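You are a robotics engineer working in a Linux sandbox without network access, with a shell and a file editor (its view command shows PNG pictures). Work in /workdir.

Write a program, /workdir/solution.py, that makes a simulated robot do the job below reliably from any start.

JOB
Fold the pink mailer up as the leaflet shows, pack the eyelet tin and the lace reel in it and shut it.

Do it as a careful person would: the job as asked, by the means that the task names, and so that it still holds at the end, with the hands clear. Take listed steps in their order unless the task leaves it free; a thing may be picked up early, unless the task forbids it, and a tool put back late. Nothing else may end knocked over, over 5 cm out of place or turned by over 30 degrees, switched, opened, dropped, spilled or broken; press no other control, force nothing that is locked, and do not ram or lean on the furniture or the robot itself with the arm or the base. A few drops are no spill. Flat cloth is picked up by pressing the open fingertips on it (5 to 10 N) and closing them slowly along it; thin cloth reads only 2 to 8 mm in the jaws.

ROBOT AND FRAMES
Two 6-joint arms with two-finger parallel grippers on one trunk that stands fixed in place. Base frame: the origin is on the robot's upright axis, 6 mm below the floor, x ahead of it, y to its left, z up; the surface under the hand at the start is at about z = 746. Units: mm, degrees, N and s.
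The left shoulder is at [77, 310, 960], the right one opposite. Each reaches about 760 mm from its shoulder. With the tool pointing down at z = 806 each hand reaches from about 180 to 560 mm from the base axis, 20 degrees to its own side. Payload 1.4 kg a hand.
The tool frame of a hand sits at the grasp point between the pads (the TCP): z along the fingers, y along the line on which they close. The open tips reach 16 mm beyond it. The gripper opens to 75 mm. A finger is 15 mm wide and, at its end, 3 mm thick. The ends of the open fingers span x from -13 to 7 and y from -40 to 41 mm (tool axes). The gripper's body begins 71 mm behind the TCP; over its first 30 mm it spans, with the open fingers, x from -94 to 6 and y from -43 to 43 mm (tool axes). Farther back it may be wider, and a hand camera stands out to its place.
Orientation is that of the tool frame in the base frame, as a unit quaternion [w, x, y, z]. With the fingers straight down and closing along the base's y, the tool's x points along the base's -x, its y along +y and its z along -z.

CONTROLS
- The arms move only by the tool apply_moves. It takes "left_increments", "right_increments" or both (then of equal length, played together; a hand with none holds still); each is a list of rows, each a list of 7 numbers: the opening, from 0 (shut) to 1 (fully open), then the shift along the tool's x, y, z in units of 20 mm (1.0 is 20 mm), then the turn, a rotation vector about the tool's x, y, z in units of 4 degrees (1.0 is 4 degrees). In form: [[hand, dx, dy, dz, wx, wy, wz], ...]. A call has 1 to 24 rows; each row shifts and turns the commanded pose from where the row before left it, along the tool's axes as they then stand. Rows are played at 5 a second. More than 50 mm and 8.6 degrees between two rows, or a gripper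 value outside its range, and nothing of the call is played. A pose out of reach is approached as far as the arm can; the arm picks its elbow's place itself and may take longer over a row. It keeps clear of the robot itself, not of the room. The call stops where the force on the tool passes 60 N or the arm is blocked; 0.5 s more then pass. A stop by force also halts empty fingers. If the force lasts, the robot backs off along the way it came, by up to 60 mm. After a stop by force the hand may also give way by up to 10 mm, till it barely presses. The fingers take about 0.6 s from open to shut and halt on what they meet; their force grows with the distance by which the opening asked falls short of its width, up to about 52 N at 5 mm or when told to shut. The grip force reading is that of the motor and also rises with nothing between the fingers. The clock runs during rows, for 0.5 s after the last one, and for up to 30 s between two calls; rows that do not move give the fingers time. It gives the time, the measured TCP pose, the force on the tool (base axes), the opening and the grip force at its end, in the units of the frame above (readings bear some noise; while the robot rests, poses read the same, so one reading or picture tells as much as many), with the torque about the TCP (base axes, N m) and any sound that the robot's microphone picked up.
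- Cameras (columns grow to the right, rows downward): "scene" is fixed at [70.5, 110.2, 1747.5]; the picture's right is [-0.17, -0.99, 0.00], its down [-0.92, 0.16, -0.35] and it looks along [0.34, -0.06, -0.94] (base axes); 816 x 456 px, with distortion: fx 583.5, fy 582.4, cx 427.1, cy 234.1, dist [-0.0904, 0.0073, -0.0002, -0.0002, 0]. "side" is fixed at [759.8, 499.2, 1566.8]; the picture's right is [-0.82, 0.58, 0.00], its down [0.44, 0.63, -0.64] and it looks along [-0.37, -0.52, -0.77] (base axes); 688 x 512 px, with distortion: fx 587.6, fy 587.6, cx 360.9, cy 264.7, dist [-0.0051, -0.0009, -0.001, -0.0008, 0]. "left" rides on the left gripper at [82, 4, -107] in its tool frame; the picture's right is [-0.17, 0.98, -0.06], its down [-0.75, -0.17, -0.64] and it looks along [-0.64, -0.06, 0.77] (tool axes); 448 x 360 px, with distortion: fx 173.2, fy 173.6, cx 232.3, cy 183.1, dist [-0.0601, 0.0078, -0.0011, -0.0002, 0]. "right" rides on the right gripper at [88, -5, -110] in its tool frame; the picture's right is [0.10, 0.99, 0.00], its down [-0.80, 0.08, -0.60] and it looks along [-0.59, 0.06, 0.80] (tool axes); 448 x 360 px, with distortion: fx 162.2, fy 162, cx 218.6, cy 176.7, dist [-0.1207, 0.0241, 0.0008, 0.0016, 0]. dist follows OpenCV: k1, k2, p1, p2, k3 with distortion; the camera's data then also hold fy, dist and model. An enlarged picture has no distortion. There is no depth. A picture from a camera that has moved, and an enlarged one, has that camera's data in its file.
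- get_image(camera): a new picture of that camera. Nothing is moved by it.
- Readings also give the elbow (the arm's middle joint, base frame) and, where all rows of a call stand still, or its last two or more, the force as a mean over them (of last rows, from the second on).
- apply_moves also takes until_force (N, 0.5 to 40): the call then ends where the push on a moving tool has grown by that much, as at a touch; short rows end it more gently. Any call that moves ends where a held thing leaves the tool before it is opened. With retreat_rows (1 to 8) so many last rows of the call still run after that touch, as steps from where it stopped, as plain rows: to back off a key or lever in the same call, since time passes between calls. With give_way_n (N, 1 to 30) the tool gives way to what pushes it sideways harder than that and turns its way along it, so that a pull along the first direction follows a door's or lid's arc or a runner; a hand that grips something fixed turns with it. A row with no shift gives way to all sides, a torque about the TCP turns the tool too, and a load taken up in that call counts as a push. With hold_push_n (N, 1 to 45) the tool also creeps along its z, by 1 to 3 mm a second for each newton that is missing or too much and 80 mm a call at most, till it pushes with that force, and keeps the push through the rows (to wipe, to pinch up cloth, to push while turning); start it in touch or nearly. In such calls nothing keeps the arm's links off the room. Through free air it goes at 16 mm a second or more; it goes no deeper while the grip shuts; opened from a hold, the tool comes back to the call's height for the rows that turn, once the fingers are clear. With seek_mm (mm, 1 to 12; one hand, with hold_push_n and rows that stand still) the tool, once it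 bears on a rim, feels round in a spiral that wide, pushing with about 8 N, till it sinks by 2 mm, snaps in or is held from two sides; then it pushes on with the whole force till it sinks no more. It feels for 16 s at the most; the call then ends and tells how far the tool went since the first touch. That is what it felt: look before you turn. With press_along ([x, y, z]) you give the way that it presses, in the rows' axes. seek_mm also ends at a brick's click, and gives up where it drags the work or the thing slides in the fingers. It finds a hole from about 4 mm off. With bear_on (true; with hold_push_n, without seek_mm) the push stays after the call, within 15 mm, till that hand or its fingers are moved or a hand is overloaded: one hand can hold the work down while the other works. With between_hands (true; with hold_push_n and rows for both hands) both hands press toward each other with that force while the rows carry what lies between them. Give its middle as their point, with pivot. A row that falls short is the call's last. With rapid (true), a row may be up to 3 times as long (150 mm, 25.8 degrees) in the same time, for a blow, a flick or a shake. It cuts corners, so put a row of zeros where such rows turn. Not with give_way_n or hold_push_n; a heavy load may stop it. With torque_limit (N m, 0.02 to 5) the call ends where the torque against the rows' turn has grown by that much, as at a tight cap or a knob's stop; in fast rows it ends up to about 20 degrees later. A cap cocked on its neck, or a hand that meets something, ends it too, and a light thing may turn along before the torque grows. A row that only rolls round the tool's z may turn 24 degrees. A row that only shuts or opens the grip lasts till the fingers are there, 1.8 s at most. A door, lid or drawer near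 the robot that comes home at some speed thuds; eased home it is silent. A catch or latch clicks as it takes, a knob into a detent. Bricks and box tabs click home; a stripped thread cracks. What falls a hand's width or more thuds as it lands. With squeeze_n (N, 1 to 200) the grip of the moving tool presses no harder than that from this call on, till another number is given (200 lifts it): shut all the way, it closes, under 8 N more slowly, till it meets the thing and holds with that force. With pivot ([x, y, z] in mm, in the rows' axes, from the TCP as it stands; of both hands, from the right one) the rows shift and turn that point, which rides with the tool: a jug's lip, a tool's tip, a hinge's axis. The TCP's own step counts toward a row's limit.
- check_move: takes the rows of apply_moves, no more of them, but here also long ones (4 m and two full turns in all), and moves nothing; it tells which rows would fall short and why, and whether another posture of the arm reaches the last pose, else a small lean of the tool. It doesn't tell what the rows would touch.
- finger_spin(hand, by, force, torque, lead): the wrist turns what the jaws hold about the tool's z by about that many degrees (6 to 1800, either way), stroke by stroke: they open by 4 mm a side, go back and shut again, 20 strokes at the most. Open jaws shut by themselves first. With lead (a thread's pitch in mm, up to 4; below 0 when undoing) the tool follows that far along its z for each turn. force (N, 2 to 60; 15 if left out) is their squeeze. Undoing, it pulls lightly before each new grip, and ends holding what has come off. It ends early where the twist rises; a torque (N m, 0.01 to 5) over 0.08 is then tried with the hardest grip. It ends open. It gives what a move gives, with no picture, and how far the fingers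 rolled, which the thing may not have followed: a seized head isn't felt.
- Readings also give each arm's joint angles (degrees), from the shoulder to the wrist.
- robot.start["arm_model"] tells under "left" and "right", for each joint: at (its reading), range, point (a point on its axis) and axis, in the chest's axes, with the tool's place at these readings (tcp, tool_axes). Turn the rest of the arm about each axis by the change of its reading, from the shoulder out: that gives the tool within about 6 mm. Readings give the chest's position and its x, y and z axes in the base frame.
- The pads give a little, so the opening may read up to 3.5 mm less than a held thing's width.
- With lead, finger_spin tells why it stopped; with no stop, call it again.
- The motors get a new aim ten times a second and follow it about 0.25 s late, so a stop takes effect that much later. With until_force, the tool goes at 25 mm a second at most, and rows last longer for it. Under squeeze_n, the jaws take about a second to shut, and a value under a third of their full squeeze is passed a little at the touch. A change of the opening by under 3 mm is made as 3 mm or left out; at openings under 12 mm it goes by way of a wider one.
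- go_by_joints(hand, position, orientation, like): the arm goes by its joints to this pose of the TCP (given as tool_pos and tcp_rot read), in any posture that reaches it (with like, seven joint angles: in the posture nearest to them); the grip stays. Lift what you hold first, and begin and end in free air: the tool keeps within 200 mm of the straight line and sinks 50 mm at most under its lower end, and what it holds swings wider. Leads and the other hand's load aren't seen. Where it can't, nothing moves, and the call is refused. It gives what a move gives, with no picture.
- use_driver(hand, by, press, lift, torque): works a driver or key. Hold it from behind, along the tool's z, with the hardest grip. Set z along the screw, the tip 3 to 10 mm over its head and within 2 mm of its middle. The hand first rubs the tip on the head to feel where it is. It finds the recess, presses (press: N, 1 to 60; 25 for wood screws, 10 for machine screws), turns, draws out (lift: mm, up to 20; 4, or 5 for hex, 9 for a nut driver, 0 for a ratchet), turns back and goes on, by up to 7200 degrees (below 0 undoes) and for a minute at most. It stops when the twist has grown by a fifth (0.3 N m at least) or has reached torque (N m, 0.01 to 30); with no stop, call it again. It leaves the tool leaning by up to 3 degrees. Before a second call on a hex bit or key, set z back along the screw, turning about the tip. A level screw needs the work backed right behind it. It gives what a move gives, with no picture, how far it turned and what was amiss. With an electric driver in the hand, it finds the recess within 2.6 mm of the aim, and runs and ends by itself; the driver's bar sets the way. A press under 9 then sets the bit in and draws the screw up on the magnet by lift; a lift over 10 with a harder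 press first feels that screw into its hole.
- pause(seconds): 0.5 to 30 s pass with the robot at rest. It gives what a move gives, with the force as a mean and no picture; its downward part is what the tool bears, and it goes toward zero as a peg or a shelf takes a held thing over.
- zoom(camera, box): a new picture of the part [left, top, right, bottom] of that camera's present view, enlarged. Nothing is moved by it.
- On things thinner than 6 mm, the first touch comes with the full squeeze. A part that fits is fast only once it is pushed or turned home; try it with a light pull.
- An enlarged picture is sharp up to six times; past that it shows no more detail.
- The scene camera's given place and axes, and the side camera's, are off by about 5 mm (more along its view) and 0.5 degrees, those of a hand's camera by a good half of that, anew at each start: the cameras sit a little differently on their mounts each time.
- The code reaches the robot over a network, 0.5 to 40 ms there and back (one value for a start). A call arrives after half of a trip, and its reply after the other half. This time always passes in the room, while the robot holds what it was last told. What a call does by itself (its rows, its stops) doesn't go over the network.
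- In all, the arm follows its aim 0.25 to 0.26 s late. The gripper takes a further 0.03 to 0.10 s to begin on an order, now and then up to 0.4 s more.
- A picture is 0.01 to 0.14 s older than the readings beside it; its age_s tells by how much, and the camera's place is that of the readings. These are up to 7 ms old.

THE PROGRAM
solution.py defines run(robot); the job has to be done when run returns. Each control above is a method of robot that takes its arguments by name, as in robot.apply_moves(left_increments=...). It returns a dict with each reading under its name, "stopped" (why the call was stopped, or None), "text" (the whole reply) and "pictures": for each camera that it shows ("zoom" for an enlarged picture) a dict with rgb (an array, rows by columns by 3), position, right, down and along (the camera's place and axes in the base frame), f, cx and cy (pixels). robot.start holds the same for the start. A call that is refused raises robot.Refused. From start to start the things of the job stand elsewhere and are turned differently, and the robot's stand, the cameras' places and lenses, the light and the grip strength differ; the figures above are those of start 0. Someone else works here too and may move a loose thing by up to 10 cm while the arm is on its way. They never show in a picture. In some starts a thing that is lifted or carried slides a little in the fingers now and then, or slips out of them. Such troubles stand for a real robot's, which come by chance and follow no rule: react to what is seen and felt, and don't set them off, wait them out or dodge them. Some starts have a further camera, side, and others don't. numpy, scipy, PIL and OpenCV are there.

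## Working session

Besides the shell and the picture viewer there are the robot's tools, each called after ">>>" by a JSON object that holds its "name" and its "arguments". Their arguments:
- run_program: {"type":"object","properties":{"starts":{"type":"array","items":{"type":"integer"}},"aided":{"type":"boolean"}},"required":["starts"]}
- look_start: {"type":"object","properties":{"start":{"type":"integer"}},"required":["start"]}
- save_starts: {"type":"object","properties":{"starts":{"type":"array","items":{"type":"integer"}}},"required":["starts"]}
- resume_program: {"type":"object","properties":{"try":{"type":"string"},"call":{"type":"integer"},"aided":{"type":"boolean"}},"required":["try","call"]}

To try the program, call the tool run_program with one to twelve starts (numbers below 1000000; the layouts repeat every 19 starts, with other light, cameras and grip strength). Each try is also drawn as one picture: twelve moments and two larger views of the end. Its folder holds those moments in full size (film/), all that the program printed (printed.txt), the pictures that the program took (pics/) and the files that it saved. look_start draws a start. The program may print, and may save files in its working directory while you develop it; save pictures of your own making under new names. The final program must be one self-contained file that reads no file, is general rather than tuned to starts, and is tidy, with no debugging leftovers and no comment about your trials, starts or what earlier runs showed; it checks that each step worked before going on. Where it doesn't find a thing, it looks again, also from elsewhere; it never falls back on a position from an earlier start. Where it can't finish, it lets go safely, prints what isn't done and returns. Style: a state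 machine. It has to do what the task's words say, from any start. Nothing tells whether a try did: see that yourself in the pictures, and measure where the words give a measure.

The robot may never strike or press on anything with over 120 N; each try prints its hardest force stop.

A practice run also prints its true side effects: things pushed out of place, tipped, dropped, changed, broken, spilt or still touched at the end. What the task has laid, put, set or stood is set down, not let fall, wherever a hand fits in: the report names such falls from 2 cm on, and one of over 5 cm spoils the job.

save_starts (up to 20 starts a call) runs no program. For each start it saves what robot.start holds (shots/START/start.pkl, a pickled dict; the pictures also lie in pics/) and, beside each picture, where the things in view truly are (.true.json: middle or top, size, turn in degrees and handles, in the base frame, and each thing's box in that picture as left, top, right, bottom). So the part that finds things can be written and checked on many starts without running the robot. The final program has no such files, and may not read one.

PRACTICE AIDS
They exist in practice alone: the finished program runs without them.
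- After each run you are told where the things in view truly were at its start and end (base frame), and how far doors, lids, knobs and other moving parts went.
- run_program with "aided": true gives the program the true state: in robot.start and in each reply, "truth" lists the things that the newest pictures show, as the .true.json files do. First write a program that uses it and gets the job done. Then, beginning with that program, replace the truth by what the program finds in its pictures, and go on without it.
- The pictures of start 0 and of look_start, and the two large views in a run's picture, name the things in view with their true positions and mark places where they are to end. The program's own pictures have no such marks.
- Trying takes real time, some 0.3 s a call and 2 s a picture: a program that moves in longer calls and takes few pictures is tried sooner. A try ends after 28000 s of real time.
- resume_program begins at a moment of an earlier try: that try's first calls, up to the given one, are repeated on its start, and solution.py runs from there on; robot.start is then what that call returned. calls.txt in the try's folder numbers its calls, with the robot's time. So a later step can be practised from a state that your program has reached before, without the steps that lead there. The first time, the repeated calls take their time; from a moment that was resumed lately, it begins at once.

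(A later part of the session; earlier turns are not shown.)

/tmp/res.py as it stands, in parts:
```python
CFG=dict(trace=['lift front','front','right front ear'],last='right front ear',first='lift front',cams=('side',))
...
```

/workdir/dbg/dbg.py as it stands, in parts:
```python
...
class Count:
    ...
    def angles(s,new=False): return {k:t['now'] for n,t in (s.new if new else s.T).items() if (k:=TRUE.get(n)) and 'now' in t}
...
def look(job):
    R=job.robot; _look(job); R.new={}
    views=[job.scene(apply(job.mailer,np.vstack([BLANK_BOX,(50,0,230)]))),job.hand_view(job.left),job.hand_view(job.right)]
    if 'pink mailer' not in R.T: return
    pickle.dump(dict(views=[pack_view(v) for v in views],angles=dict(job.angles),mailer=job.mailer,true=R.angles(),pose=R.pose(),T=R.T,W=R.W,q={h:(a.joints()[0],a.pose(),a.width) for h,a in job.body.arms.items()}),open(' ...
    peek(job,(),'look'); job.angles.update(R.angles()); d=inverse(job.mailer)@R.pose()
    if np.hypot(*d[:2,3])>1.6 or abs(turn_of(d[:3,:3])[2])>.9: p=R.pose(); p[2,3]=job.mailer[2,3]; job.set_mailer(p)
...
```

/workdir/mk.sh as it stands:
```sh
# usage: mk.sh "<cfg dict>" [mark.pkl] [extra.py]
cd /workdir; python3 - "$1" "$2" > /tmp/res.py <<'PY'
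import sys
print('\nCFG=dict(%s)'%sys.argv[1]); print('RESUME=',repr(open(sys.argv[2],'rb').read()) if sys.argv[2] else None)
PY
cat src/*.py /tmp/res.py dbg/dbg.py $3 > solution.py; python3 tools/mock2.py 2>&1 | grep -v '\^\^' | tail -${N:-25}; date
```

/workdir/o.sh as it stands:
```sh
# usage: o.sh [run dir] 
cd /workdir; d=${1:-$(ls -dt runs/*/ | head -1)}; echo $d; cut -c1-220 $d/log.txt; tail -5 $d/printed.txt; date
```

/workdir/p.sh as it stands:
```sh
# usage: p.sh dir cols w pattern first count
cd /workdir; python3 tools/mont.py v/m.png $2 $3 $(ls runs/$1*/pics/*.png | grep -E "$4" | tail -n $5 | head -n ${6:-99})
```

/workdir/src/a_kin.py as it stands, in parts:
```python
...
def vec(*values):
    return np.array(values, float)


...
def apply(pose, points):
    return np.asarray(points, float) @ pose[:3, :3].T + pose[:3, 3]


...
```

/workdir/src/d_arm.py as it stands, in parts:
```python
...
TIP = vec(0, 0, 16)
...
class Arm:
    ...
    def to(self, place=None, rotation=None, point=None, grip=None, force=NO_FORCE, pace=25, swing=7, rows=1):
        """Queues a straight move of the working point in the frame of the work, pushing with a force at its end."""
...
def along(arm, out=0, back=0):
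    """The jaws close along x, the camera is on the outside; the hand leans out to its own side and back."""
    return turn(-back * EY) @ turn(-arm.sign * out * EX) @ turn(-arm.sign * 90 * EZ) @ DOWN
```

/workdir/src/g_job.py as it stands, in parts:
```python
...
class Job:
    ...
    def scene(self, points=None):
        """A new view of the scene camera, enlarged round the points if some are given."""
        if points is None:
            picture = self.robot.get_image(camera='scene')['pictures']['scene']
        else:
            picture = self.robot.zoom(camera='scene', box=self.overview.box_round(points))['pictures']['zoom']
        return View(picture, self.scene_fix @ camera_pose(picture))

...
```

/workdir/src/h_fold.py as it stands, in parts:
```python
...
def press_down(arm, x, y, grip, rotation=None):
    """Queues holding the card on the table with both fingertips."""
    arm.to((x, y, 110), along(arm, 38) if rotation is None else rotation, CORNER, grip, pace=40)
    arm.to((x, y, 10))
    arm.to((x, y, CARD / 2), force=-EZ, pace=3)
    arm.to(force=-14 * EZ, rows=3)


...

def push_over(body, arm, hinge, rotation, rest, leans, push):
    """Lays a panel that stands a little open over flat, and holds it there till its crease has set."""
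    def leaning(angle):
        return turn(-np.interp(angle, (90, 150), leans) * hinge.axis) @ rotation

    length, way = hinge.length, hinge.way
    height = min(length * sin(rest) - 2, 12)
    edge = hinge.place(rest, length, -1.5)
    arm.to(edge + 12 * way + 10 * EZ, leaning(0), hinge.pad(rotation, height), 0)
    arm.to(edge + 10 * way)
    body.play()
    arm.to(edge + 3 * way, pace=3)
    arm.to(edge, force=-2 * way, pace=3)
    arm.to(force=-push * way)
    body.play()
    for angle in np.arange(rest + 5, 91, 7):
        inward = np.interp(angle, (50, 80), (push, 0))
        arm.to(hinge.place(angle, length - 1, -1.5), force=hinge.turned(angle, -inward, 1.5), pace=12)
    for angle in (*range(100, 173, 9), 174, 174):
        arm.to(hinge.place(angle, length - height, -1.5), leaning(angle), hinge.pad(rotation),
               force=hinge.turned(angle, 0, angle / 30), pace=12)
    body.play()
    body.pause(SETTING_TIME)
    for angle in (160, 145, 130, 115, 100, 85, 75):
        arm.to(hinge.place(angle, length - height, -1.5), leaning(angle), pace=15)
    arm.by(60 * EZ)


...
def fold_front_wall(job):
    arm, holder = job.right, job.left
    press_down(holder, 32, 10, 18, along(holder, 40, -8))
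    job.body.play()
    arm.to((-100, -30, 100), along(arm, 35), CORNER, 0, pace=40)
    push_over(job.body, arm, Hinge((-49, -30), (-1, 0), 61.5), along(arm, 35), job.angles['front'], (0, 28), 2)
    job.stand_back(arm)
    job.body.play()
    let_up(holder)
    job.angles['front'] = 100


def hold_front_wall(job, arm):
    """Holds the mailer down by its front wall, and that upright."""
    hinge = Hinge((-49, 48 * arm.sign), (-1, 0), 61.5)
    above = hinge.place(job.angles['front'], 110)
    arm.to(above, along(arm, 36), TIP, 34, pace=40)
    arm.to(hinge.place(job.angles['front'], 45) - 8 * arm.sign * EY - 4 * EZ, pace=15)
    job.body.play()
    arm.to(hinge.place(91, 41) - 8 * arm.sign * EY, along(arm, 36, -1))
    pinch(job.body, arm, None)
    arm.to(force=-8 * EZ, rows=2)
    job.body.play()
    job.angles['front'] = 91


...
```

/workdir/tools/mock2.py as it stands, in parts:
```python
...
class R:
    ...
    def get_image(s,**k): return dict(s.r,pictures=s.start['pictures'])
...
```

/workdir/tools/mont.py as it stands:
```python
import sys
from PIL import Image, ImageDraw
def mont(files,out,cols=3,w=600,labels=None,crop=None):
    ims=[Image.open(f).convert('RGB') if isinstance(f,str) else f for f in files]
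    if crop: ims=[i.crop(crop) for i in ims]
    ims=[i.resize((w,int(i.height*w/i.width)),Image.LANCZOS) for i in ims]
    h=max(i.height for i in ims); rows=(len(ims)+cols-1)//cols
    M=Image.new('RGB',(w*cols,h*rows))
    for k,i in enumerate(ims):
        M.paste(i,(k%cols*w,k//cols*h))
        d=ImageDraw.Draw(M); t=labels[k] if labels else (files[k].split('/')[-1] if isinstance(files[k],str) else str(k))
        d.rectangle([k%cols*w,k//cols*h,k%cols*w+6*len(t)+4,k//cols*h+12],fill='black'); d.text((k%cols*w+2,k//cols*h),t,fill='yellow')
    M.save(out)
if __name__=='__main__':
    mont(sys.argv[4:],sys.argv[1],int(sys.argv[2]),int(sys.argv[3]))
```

View /workdir/v/m.png

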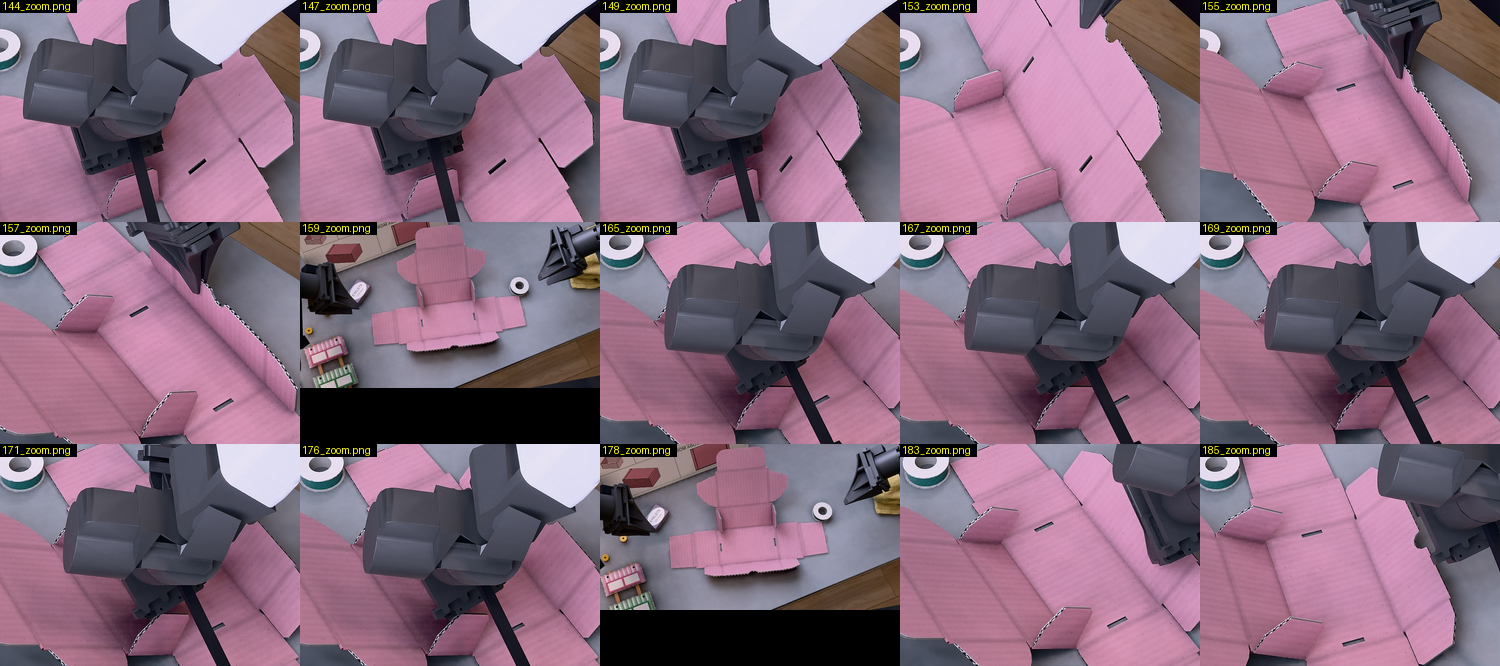

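```bash
cd /workdir && python3 - <<'E'
p='dbg/dbg.py'; s=open(p).read()
s=s.replace("    if 'pink mailer' not in R.T: return\n","""    if 'pink mailer' not in R.T: return
    for c,h in (((-10,0,10),(90,110,0)),((100,0,90),(70,110,60))): job.scene(apply(job.mailer,vec(*c)+np.array([(1,1,1),(-1,-1,-1),(1,-1,1),(-1,1,-1)])*h))
""")
s=s.replace("true=R.angles(),","true=R.angles(True),").replace("job.angles.update(R.angles());","job.angles.update(R.angles(True));")
s=s.replace("    JOB=job\n","    JOB=job; job.angles.update(CFG.get('angles',{}))\n")
open(p,'w').write(s)
E
N=28 sh mk.sh "trace=['front','right front ear'],last='right front ear',cams=('side',),angles=dict(front=49)" runs/052_start0/mark_128.pkl
```

```text
front
  warn [('fold_front_wall', 905)] {'l left back ear': 2}
  warn [('look', 661)] {'l left back ear': 2}
right front ear
  warn [('fold_front_ear', 960), ('hold_front_wall', 922), ('pinch', 706)] {'l front': 1}
  warn [('fold_front_ear', 960), ('hold_front_wall', 924)] {'l front': 1}
  warn [('fold_front_ear', 961), ('sweep_flat', 943)] {'r right front ear': -1}
  warn [('fold_front_ear', 961), ('sweep_flat', 949)] {'r front': -1, 'r right front ear': -1}
left front ear
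mock time 69
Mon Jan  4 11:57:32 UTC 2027
```

>>> {"name": "resume_program", "arguments": {"try": "052_start0", "call": 128, "aided": true}}

```text
start 0: the program ran to its end; ended at 281 s after 23 calls; force stops 0; side effects: mailer front is still touched; picture: runs/053_start0/film.png
truly, at the start (base frame, mm): pink mailer middle [334.0, -16.0, 748.0], turned -101.0 degrees; eyelet tin middle [511.0, 215.0, 754.0], turned -42.0 degrees; pink mailer inside top [338.0, -17.0, 749.0], turned -101.0 degrees; lace reel middle [435.0, -224.0, 755.0], turned 5.0 degrees; spacer strip middle [227.0, 436.0, 759.0], turned 12.0 degrees; board rest middle [239.0, 494.0, 752.0], turned -6.0 degrees; spacer strip middle [240.0, 534.0, 759.0], turned -12.0 degrees; spacer strip middle [237.0, 389.0, 759.0], turned 12.0 degrees; pink mailer right inner wall middle [301.0, -189.0, 748.0], turned to -0.0 degrees (shut 90.0, open 0.0); pink mailer right wall top middle [307.0, -157.0, 748.0], turned to -0.0 degrees (shut 90.0, open 0.0); spacer strip middle [178.0, 485.0, 755.0], turned -26.0 degrees; pink mailer right back ear middle [393.0, -126.0, 748.0], turned to 0.0 degrees (shut 90.0, open 0.0); pink mailer right outer wall middle [314.0, -124.0, 748.0], turned to -0.0 degrees (shut 90.0, open 0.0); book back board middle [359.0, 513.0, 769.0], turned -78.0 degrees; spacer strip middle [197.0, 577.0, 756.0], turned 12.0 degrees; pink mailer right lid wing middle [472.0, -134.0, 748.0], turned to 0.0 degrees (shut 90.0, open 0.0)
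truly, at the end (base frame, mm): pink mailer middle [437.0, -39.0, 748.0], turned -99.0 degrees; eyelet tin middle [511.0, 215.0, 754.0], turned -42.0 degrees; pink mailer inside top [441.0, -39.0, 749.0], turned -99.0 degrees; lace reel middle [476.0, -235.0, 755.0], turned 1.0 degrees; pink mailer left front ear middle [385.0, 67.0, 770.0], turned to -9.0 degrees (shut 90.0, open 0.0); pink mailer front wall middle [372.0, -28.0, 773.0], turned to 55.8 degrees (shut 90.0, open 0.0); pink mailer left outer wall middle [454.0, 69.0, 748.0], turned to 0.2 degrees (shut 90.0, open 0.0); pink mailer left wall top middle [459.0, 102.0, 748.0], turned to 0.0 degrees (shut 90.0, open 0.0); pink mailer right inner wall middle [409.0, -212.0, 748.0], turned to 0.0 degrees (shut 90.0, open 0.0); pink mailer left back ear middle [507.0, 23.0, 782.0], turned to 98.5 degrees (shut 90.0, open 0.0); pink mailer right front ear middle [355.0, -123.0, 770.0], turned to -9.0 degrees (shut 90.0, open 0.0); pink mailer right wall top middle [415.0, -180.0, 748.0], turned to 0.1 degrees (shut 90.0, open 0.0); pink mailer left inner wall middle [464.0, 135.0, 748.0], turned to 0.0 degrees (shut 90.0, open 0.0); pink mailer back wall middle [510.0, -50.0, 766.0], turned to 36.4 degrees (shut 90.0, open 0.0); pink mailer right outer wall middle [420.0, -146.0, 748.0], turned to 0.0 degrees (shut 90.0, open 0.0); pink mailer right back ear middle [484.0, -122.0, 782.0], turned to 89.9 degrees (shut 90.0, open 0.0)
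truly, parts that move: pink mailer right inner wall turns from 90 (shut) to 0 (open) degrees: -0 at the start, -0 to -0 on the way, 0 at the end; pink mailer right wall top turns from 90 (shut) to 0 (open) degrees: -0 at the start, -0 to 0.1 on the way, 0.1 at the end; pink mailer right back ear turns from 90 (shut) to 0 (open) degrees: 0 at the start, 0 to 89.9 on the way, 89.9 at the end; pink mailer right outer wall turns from 90 (shut) to 0 (open) degrees: -0 at the start, -0 to 0.4 on the way, 0 at the end; pink mailer right lid wing turns from 90 (shut) to 0 (open) degrees: 0 at the start, 0 to 0 on the way, 0 at the end; pink mailer left inner wall turns from 90 (shut) to 0 (open) degrees: -0 at the start, -0 to -0 on the way, 0 at the end; pink mailer left wall top turns from 90 (shut) to 0 (open) degrees: -0 at the start, -0 to -0 on the way, 0 at the end; pink mailer left outer wall turns from 90 (shut) to 0 (open) degrees: 0 at the start, 0 to 0.5 on the way, 0.2 at the end
```

```bash
cd /workdir && sh o.sh; sh p.sh 053 5 300 zoom 15
```

```text
runs/053_start0/
MARK 128 front t=238
  fold_front_w l goal [32.  10.   1.5] off [ 0.1  4.7 -1.6] w 17.6
     ==  131 [0. 0. 0.] 0  front=49 back=37 lbe=102 rbe=90
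  push_over r goal [-100.5  -30.    45.4] off [0.9 1.6 1.4] w 0.0
     ==  133 [0. 0. 0.] 0  front=49 back=37 lbe=102 rbe=90
  push_over r goal [-90.5 -30.   45.4] off [4.1 2.8 3.5] w 0.0
     ==  135 [1. 0. 0.] 0  front=50 back=37 lbe=102 rbe=90
  push_over r goal [  0.1 -30.    6.7] off [ 3.2  2.9 11.8] w 0.0
     ==  137 [26.  3.  0.] 0  front=146 back=37 lfe=-24 lbe=102 rfe=-24 rbe=90
  fold_front_w r goal [  36.8 -229.   130. ] off [-0.5 -0.1 -2.2] w 0.0
     ==  141 [26.  2.  0.] 0  front=86 back=37 lfe=-13 lbe=102 rfe=-13 rbe=90
     == look 147 [17. -0.  0.] 0  lfe=-13 rfe=-13
MARK 147 right front ear t=272
  hold_front_w l goal [-41.2  40.   40.3] off [ 17.2 -10.   24.1] w 33.9
     ==  149 [ 12. -17.   0.] -1  front=85 back=37 lfe=-13 lbe=98 rfe=-13 rbe=90
  pinch l goal [-48.3  40.   41. ] off [ 3.6 -7.  13.6] w 0.0
     ==  151 [ 32. -23.   0.] -7  front=56 back=36 lfe=-9 lbe=98 rfe=-9 rbe=90
TROUBLE the left fingers missed the card 0.0 0.0 [('fold_front_ear', 'hold_front_wall(job, holder)'), ('hold_front_wall', 'pinch(job.body, arm, None)'), ('pinch', "raise Trouble(f'the {arm.hand} fingers missed the card')
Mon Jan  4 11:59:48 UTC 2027
```

View /workdir/v/m.png

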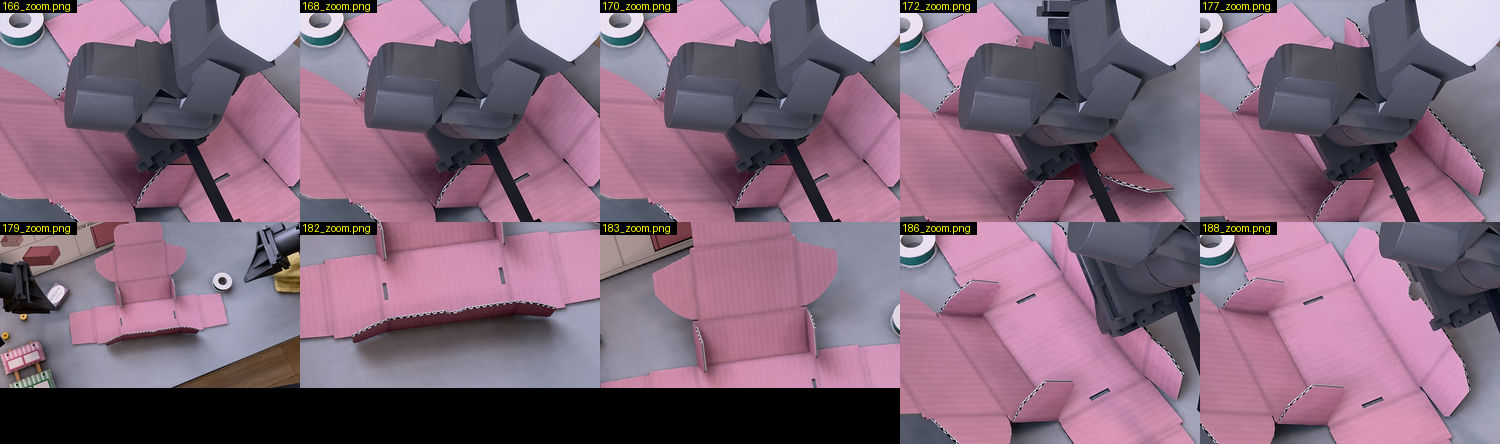

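```bash
cd /workdir
python3 - <<'E'
p='dbg/dbg.py'; s=open(p).read()
a=s.index("    for c,h in (((-10"); b=s.index("    pickle.dump(dict(views")
s=s[:a]+"    if R.side: R.get_image(camera='side')\n"+s[b:]
open(p,'w').write(s)
p='src/h_fold.py'; s=open(p).read()
s=s.replace("arm.to(above, along(arm, 36), TIP, 34, pace=40)","arm.to(above, along(arm, 36), TIP, 46, pace=40)")
s=s.replace("rest, leans, push):","rest, leans, push, end=174):").replace("(*range(100, 173, 9), 174, 174)","(*range(100, end - 1, 9), end, end)").replace("for angle in (160, 145, 130, 115, 100, 85, 75):","for angle in np.linspace(end - 14, 0.43 * end, 7):")
s=s.replace("(0, 28), 2)","(0, 28), 1.5, 150)")
s=s.replace("""    press_down(holder, 32, 10, 18, along(holder, 40, -8))
""","""    press_down(holder, 22, 5, 30, along(holder, 38, -8))
    holder.to(force=(-2, 0, -15))
""")
open(p,'w').write(s)
E
N=28 sh mk.sh "trace=['front','right front ear'],last='left front ear',cams=('side',),angles=dict(front=86)" runs/053_start0/mark_147.pkl
```

```text
right front ear
  warn [('fold_front_ear', 961), ('hold_front_wall', 923), ('pinch', 706)] {'l front': 0}
  warn [('fold_front_ear', 961), ('hold_front_wall', 925)] {'l front': 0}
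  warn [('fold_front_ear', 962), ('sweep_flat', 940)] {'r right front ear': 2}
  warn [('fold_front_ear', 962), ('sweep_flat', 944)] {'r right front ear': -1}
  warn [('fold_front_ear', 962), ('sweep_flat', 950)] {'r front': -1, 'r right front ear': -1}
left front ear
  warn [('fold_front_ear', 961), ('hold_front_wall', 923), ('pinch', 706)] {'r front': -1}
  warn [('fold_front_ear', 961), ('hold_front_wall', 925)] {'r front': -1}
  warn [('fold_front_ear', 962), ('sweep_flat', 940)] {'l left front ear': 2}
  warn [('fold_front_ear', 962), ('sweep_flat', 944)] {'l left front ear': -1}
  warn [('fold_front_ear', 962), ('sweep_flat', 950)] {'l front': -1, 'l left front ear': -1}
lift right
mock time 73
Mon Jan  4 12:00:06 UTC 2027
```

>>> {"name": "resume_program", "arguments": {"try": "053_start0", "call": 147, "aided": true}}

```text
start 0: the program ran to its end; ended at 352 s after 41 calls; force stops 0; side effects: none; picture: runs/054_start0/film.png
truly, at the start (base frame, mm): pink mailer middle [334.0, -16.0, 748.0], turned -101.0 degrees; eyelet tin middle [511.0, 215.0, 754.0], turned -42.0 degrees; pink mailer inside top [338.0, -17.0, 749.0], turned -101.0 degrees; lace reel middle [435.0, -224.0, 755.0], turned 5.0 degrees; spacer strip middle [227.0, 436.0, 759.0], turned 12.0 degrees; board rest middle [239.0, 494.0, 752.0], turned -6.0 degrees; spacer strip middle [240.0, 534.0, 759.0], turned -12.0 degrees; spacer strip middle [237.0, 389.0, 759.0], turned 12.0 degrees; pink mailer right inner wall middle [301.0, -189.0, 748.0], turned to -0.0 degrees (shut 90.0, open 0.0); pink mailer right wall top middle [307.0, -157.0, 748.0], turned to -0.0 degrees (shut 90.0, open 0.0); spacer strip middle [178.0, 485.0, 755.0], turned -26.0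 degrees; pink mailer right back ear middle [393.0, -126.0, 748.0], turned to 0.0 degrees (shut 90.0, open 0.0); pink mailer right outer wall middle [314.0, -124.0, 748.0], turned to -0.0 degrees (shut 90.0, open 0.0); book back board middle [359.0, 513.0, 769.0], turned -78.0 degrees; spacer strip middle [197.0, 577.0, 756.0], turned 12.0 degrees; pink mailer right lid wing middle [472.0, -134.0, 748.0], turned to 0.0 degrees (shut 90.0, open 0.0)
truly, at the end (base frame, mm): pink mailer middle [404.0, -15.0, 748.0], turned -92.0 degrees; eyelet tin middle [511.0, 215.0, 754.0], turned -42.0 degrees; pink mailer inside top [408.0, -15.0, 749.0], turned -92.0 degrees; lace reel middle [472.0, -232.0, 755.0], turned -6.0 degrees; pink mailer left inner wall middle [410.0, 161.0, 748.0], turned to 0.0 degrees (shut 90.0, open 0.0); pink mailer right inner wall middle [397.0, -191.0, 748.0], turned to 0.0 degrees (shut 90.0, open 0.0); thumb nut middle [466.0, 308.0, 752.0], turned 102.0 degrees; pink mailer left wall top middle [409.0, 128.0, 748.0], turned to 0.0 degrees (shut 90.0, open 0.0); pink mailer right wall top middle [398.0, -158.0, 748.0], turned to 0.1 degrees (shut 90.0, open 0.0); book page middle [356.0, 318.0, 760.0], turned -78.0 degrees; thumb nut middle [421.0, 359.0, 752.0], turned 143.0 degrees; pink mailer left outer wall middle [408.0, 94.0, 748.0], turned to 0.2 degrees (shut 90.0, open 0.0); pink mailer right outer wall middle [400.0, -124.0, 748.0], turned to 0.0 degrees (shut 90.0, open 0.0); board rest middle [316.0, 310.0, 751.0], turned -78.0 degrees; pink mailer right back ear middle [461.0, -92.0, 782.0], turned to 89.9 degrees (shut 90.0, open 0.0); pink mailer right lid wing middle [537.0, -109.0, 811.0], turned to 0.0 degrees (shut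 90.0, open 0.0)
truly, parts that move: pink mailer right inner wall turns from 90 (shut) to 0 (open) degrees: -0 at the start, -0 to -0 on the way, 0 at the end; pink mailer right wall top turns from 90 (shut) to 0 (open) degrees: -0 at the start, -0 to 0.1 on the way, 0.1 at the end; pink mailer right back ear turns from 90 (shut) to 0 (open) degrees: 0 at the start, 0 to 89.9 on the way, 89.9 at the end; pink mailer right outer wall turns from 90 (shut) to 0 (open) degrees: -0 at the start, -0 to 0.3 on the way, 0 at the end; pink mailer right lid wing turns from 90 (shut) to 0 (open) degrees: 0 at the start, 0 to 0 on the way, 0 at the end; pink mailer left inner wall turns from 90 (shut) to 0 (open) degrees: -0 at the start, -0 to -0 on the way, 0 at the end; pink mailer left wall top turns from 90 (shut) to 0 (open) degrees: -0 at the start, -0 to -0 on the way, 0 at the end; pink mailer left outer wall turns from 90 (shut) to 0 (open) degrees: 0.2 at the start, 0.2 to 0.5 on the way, 0.2 at the end
```

```bash
cd /workdir && sh o.sh; sh p.sh 054 5 300 zoom 15
```

```text
runs/054_start0/
MARK 147 right front ear t=272
  hold_front_w l goal [-52.1  40.   40.9] off [3.4 0.3 2.3] w 45.8
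     ==  149 [0. 0. 0.] 0  front=86 back=37 lfe=-13 lbe=98 rfe=-13 rbe=90
  pinch l goal [-48.3  40.   41. ] off [ 1.9  0.6 -0.2] w 2.9
     ==  151 [2. 0. 0.] 0 1 front=91 back=36 lfe=-13 lbe=98 rfe=-13 rbe=90
  hold_front_w l goal [-48.3  40.   41. ] off [ 1.5  2.5 -2.1] w 2.9
     ==  153 [2. 0. 0.] 0  front=91 back=36 lfe=-13 lbe=98 rfe=-13 rbe=90
  sweep_flat r goal [ -68.5 -102.7   18. ] off [ 0.6 -0.8 -0.1] w 56.6
     ==  155 [2. 0. 0.] 0  front=91 back=36 lfe=-13 lbe=98 rfe=-13 rbe=90
  sweep_flat r goal [ -32.7 -105.4   18. ] off [-10.6  -1.8  -2.4] w 56.3
     ==  157 [3. 1. 0.] 0  front=91 back=36 lfe=-13 lbe=98 rfe=23 rbe=90
  sweep_flat r goal [-16.  -85.5  18. ] off [-8.2 -5.6 -4.3] w 56.6
     ==  159 [3. 1. 0.] 0  front=91 back=36 lfe=-13 lbe=98 rfe=74 rbe=90
  sweep_flat r goal [-25.1 -50.7  18. ] off [ 1.6 -6.9 -2.3] w 56.6
     ==  161 [3. 1. 0.] 0  front=91 back=36 lfe=-13 lbe=98 rfe=141 rbe=90
  sweep_flat r goal [-47.5 -40.   18. ] off [10.7  2.3  1.8] w 26.6
     ==  163 [2. 1. 0.] -1  front=91 back=36 lfe=-13 lbe=98 rfe=151 rbe=90
  fold_front_e r goal [  28.9 -229.2  130. ] off [-0.2  1.8  0.2] w 57.0
     ==  167 [-1. -1.  0.] -1  front=91 back=36 lfe=-13 lbe=98 rfe=72 rbe=90
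     == look 172 [-1. -1.  0.] -1  rbe=90
MARK 172 left front ear t=312
     == look 188 [-1.  1.  0.] 1  rbe=90
MARK 188 lift right t=352
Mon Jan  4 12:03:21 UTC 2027
```

View /workdir/v/m.png

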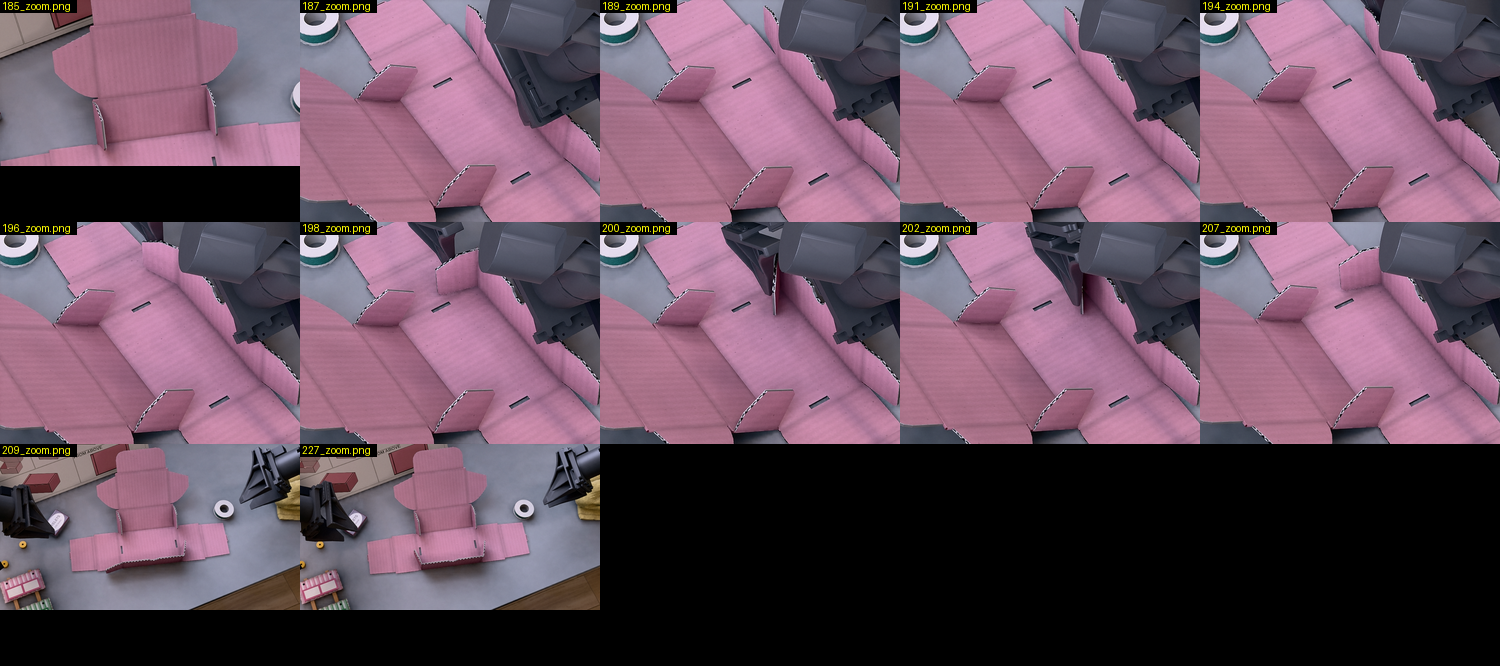

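```bash
cd /workdir && ls src dbg tools x && wc -l src/*
```

```text
dbg:
dbg.py

src:
a_kin.py
b_card.py
c_see.py
d_arm.py
e_cal.py
g_job.py
h_fold.py
z_run.py

tools:
env.py
flatfit.py
hand.py
mock.py
mock2.py
mont.py
t1.py
t10.py
t11.py
t12.py
t13.py
t14.py
t2.py
t3.py
t4.py
t5.py
t6.py
t7.py
t8.py
t9.py

x:
f1.py
f2.py
  125 src/a_kin.py
   64 src/b_card.py
  138 src/c_see.py
  213 src/d_arm.py
   76 src/e_cal.py
   63 src/g_job.py
  346 src/h_fold.py
   18 src/z_run.py
 1043 total
```

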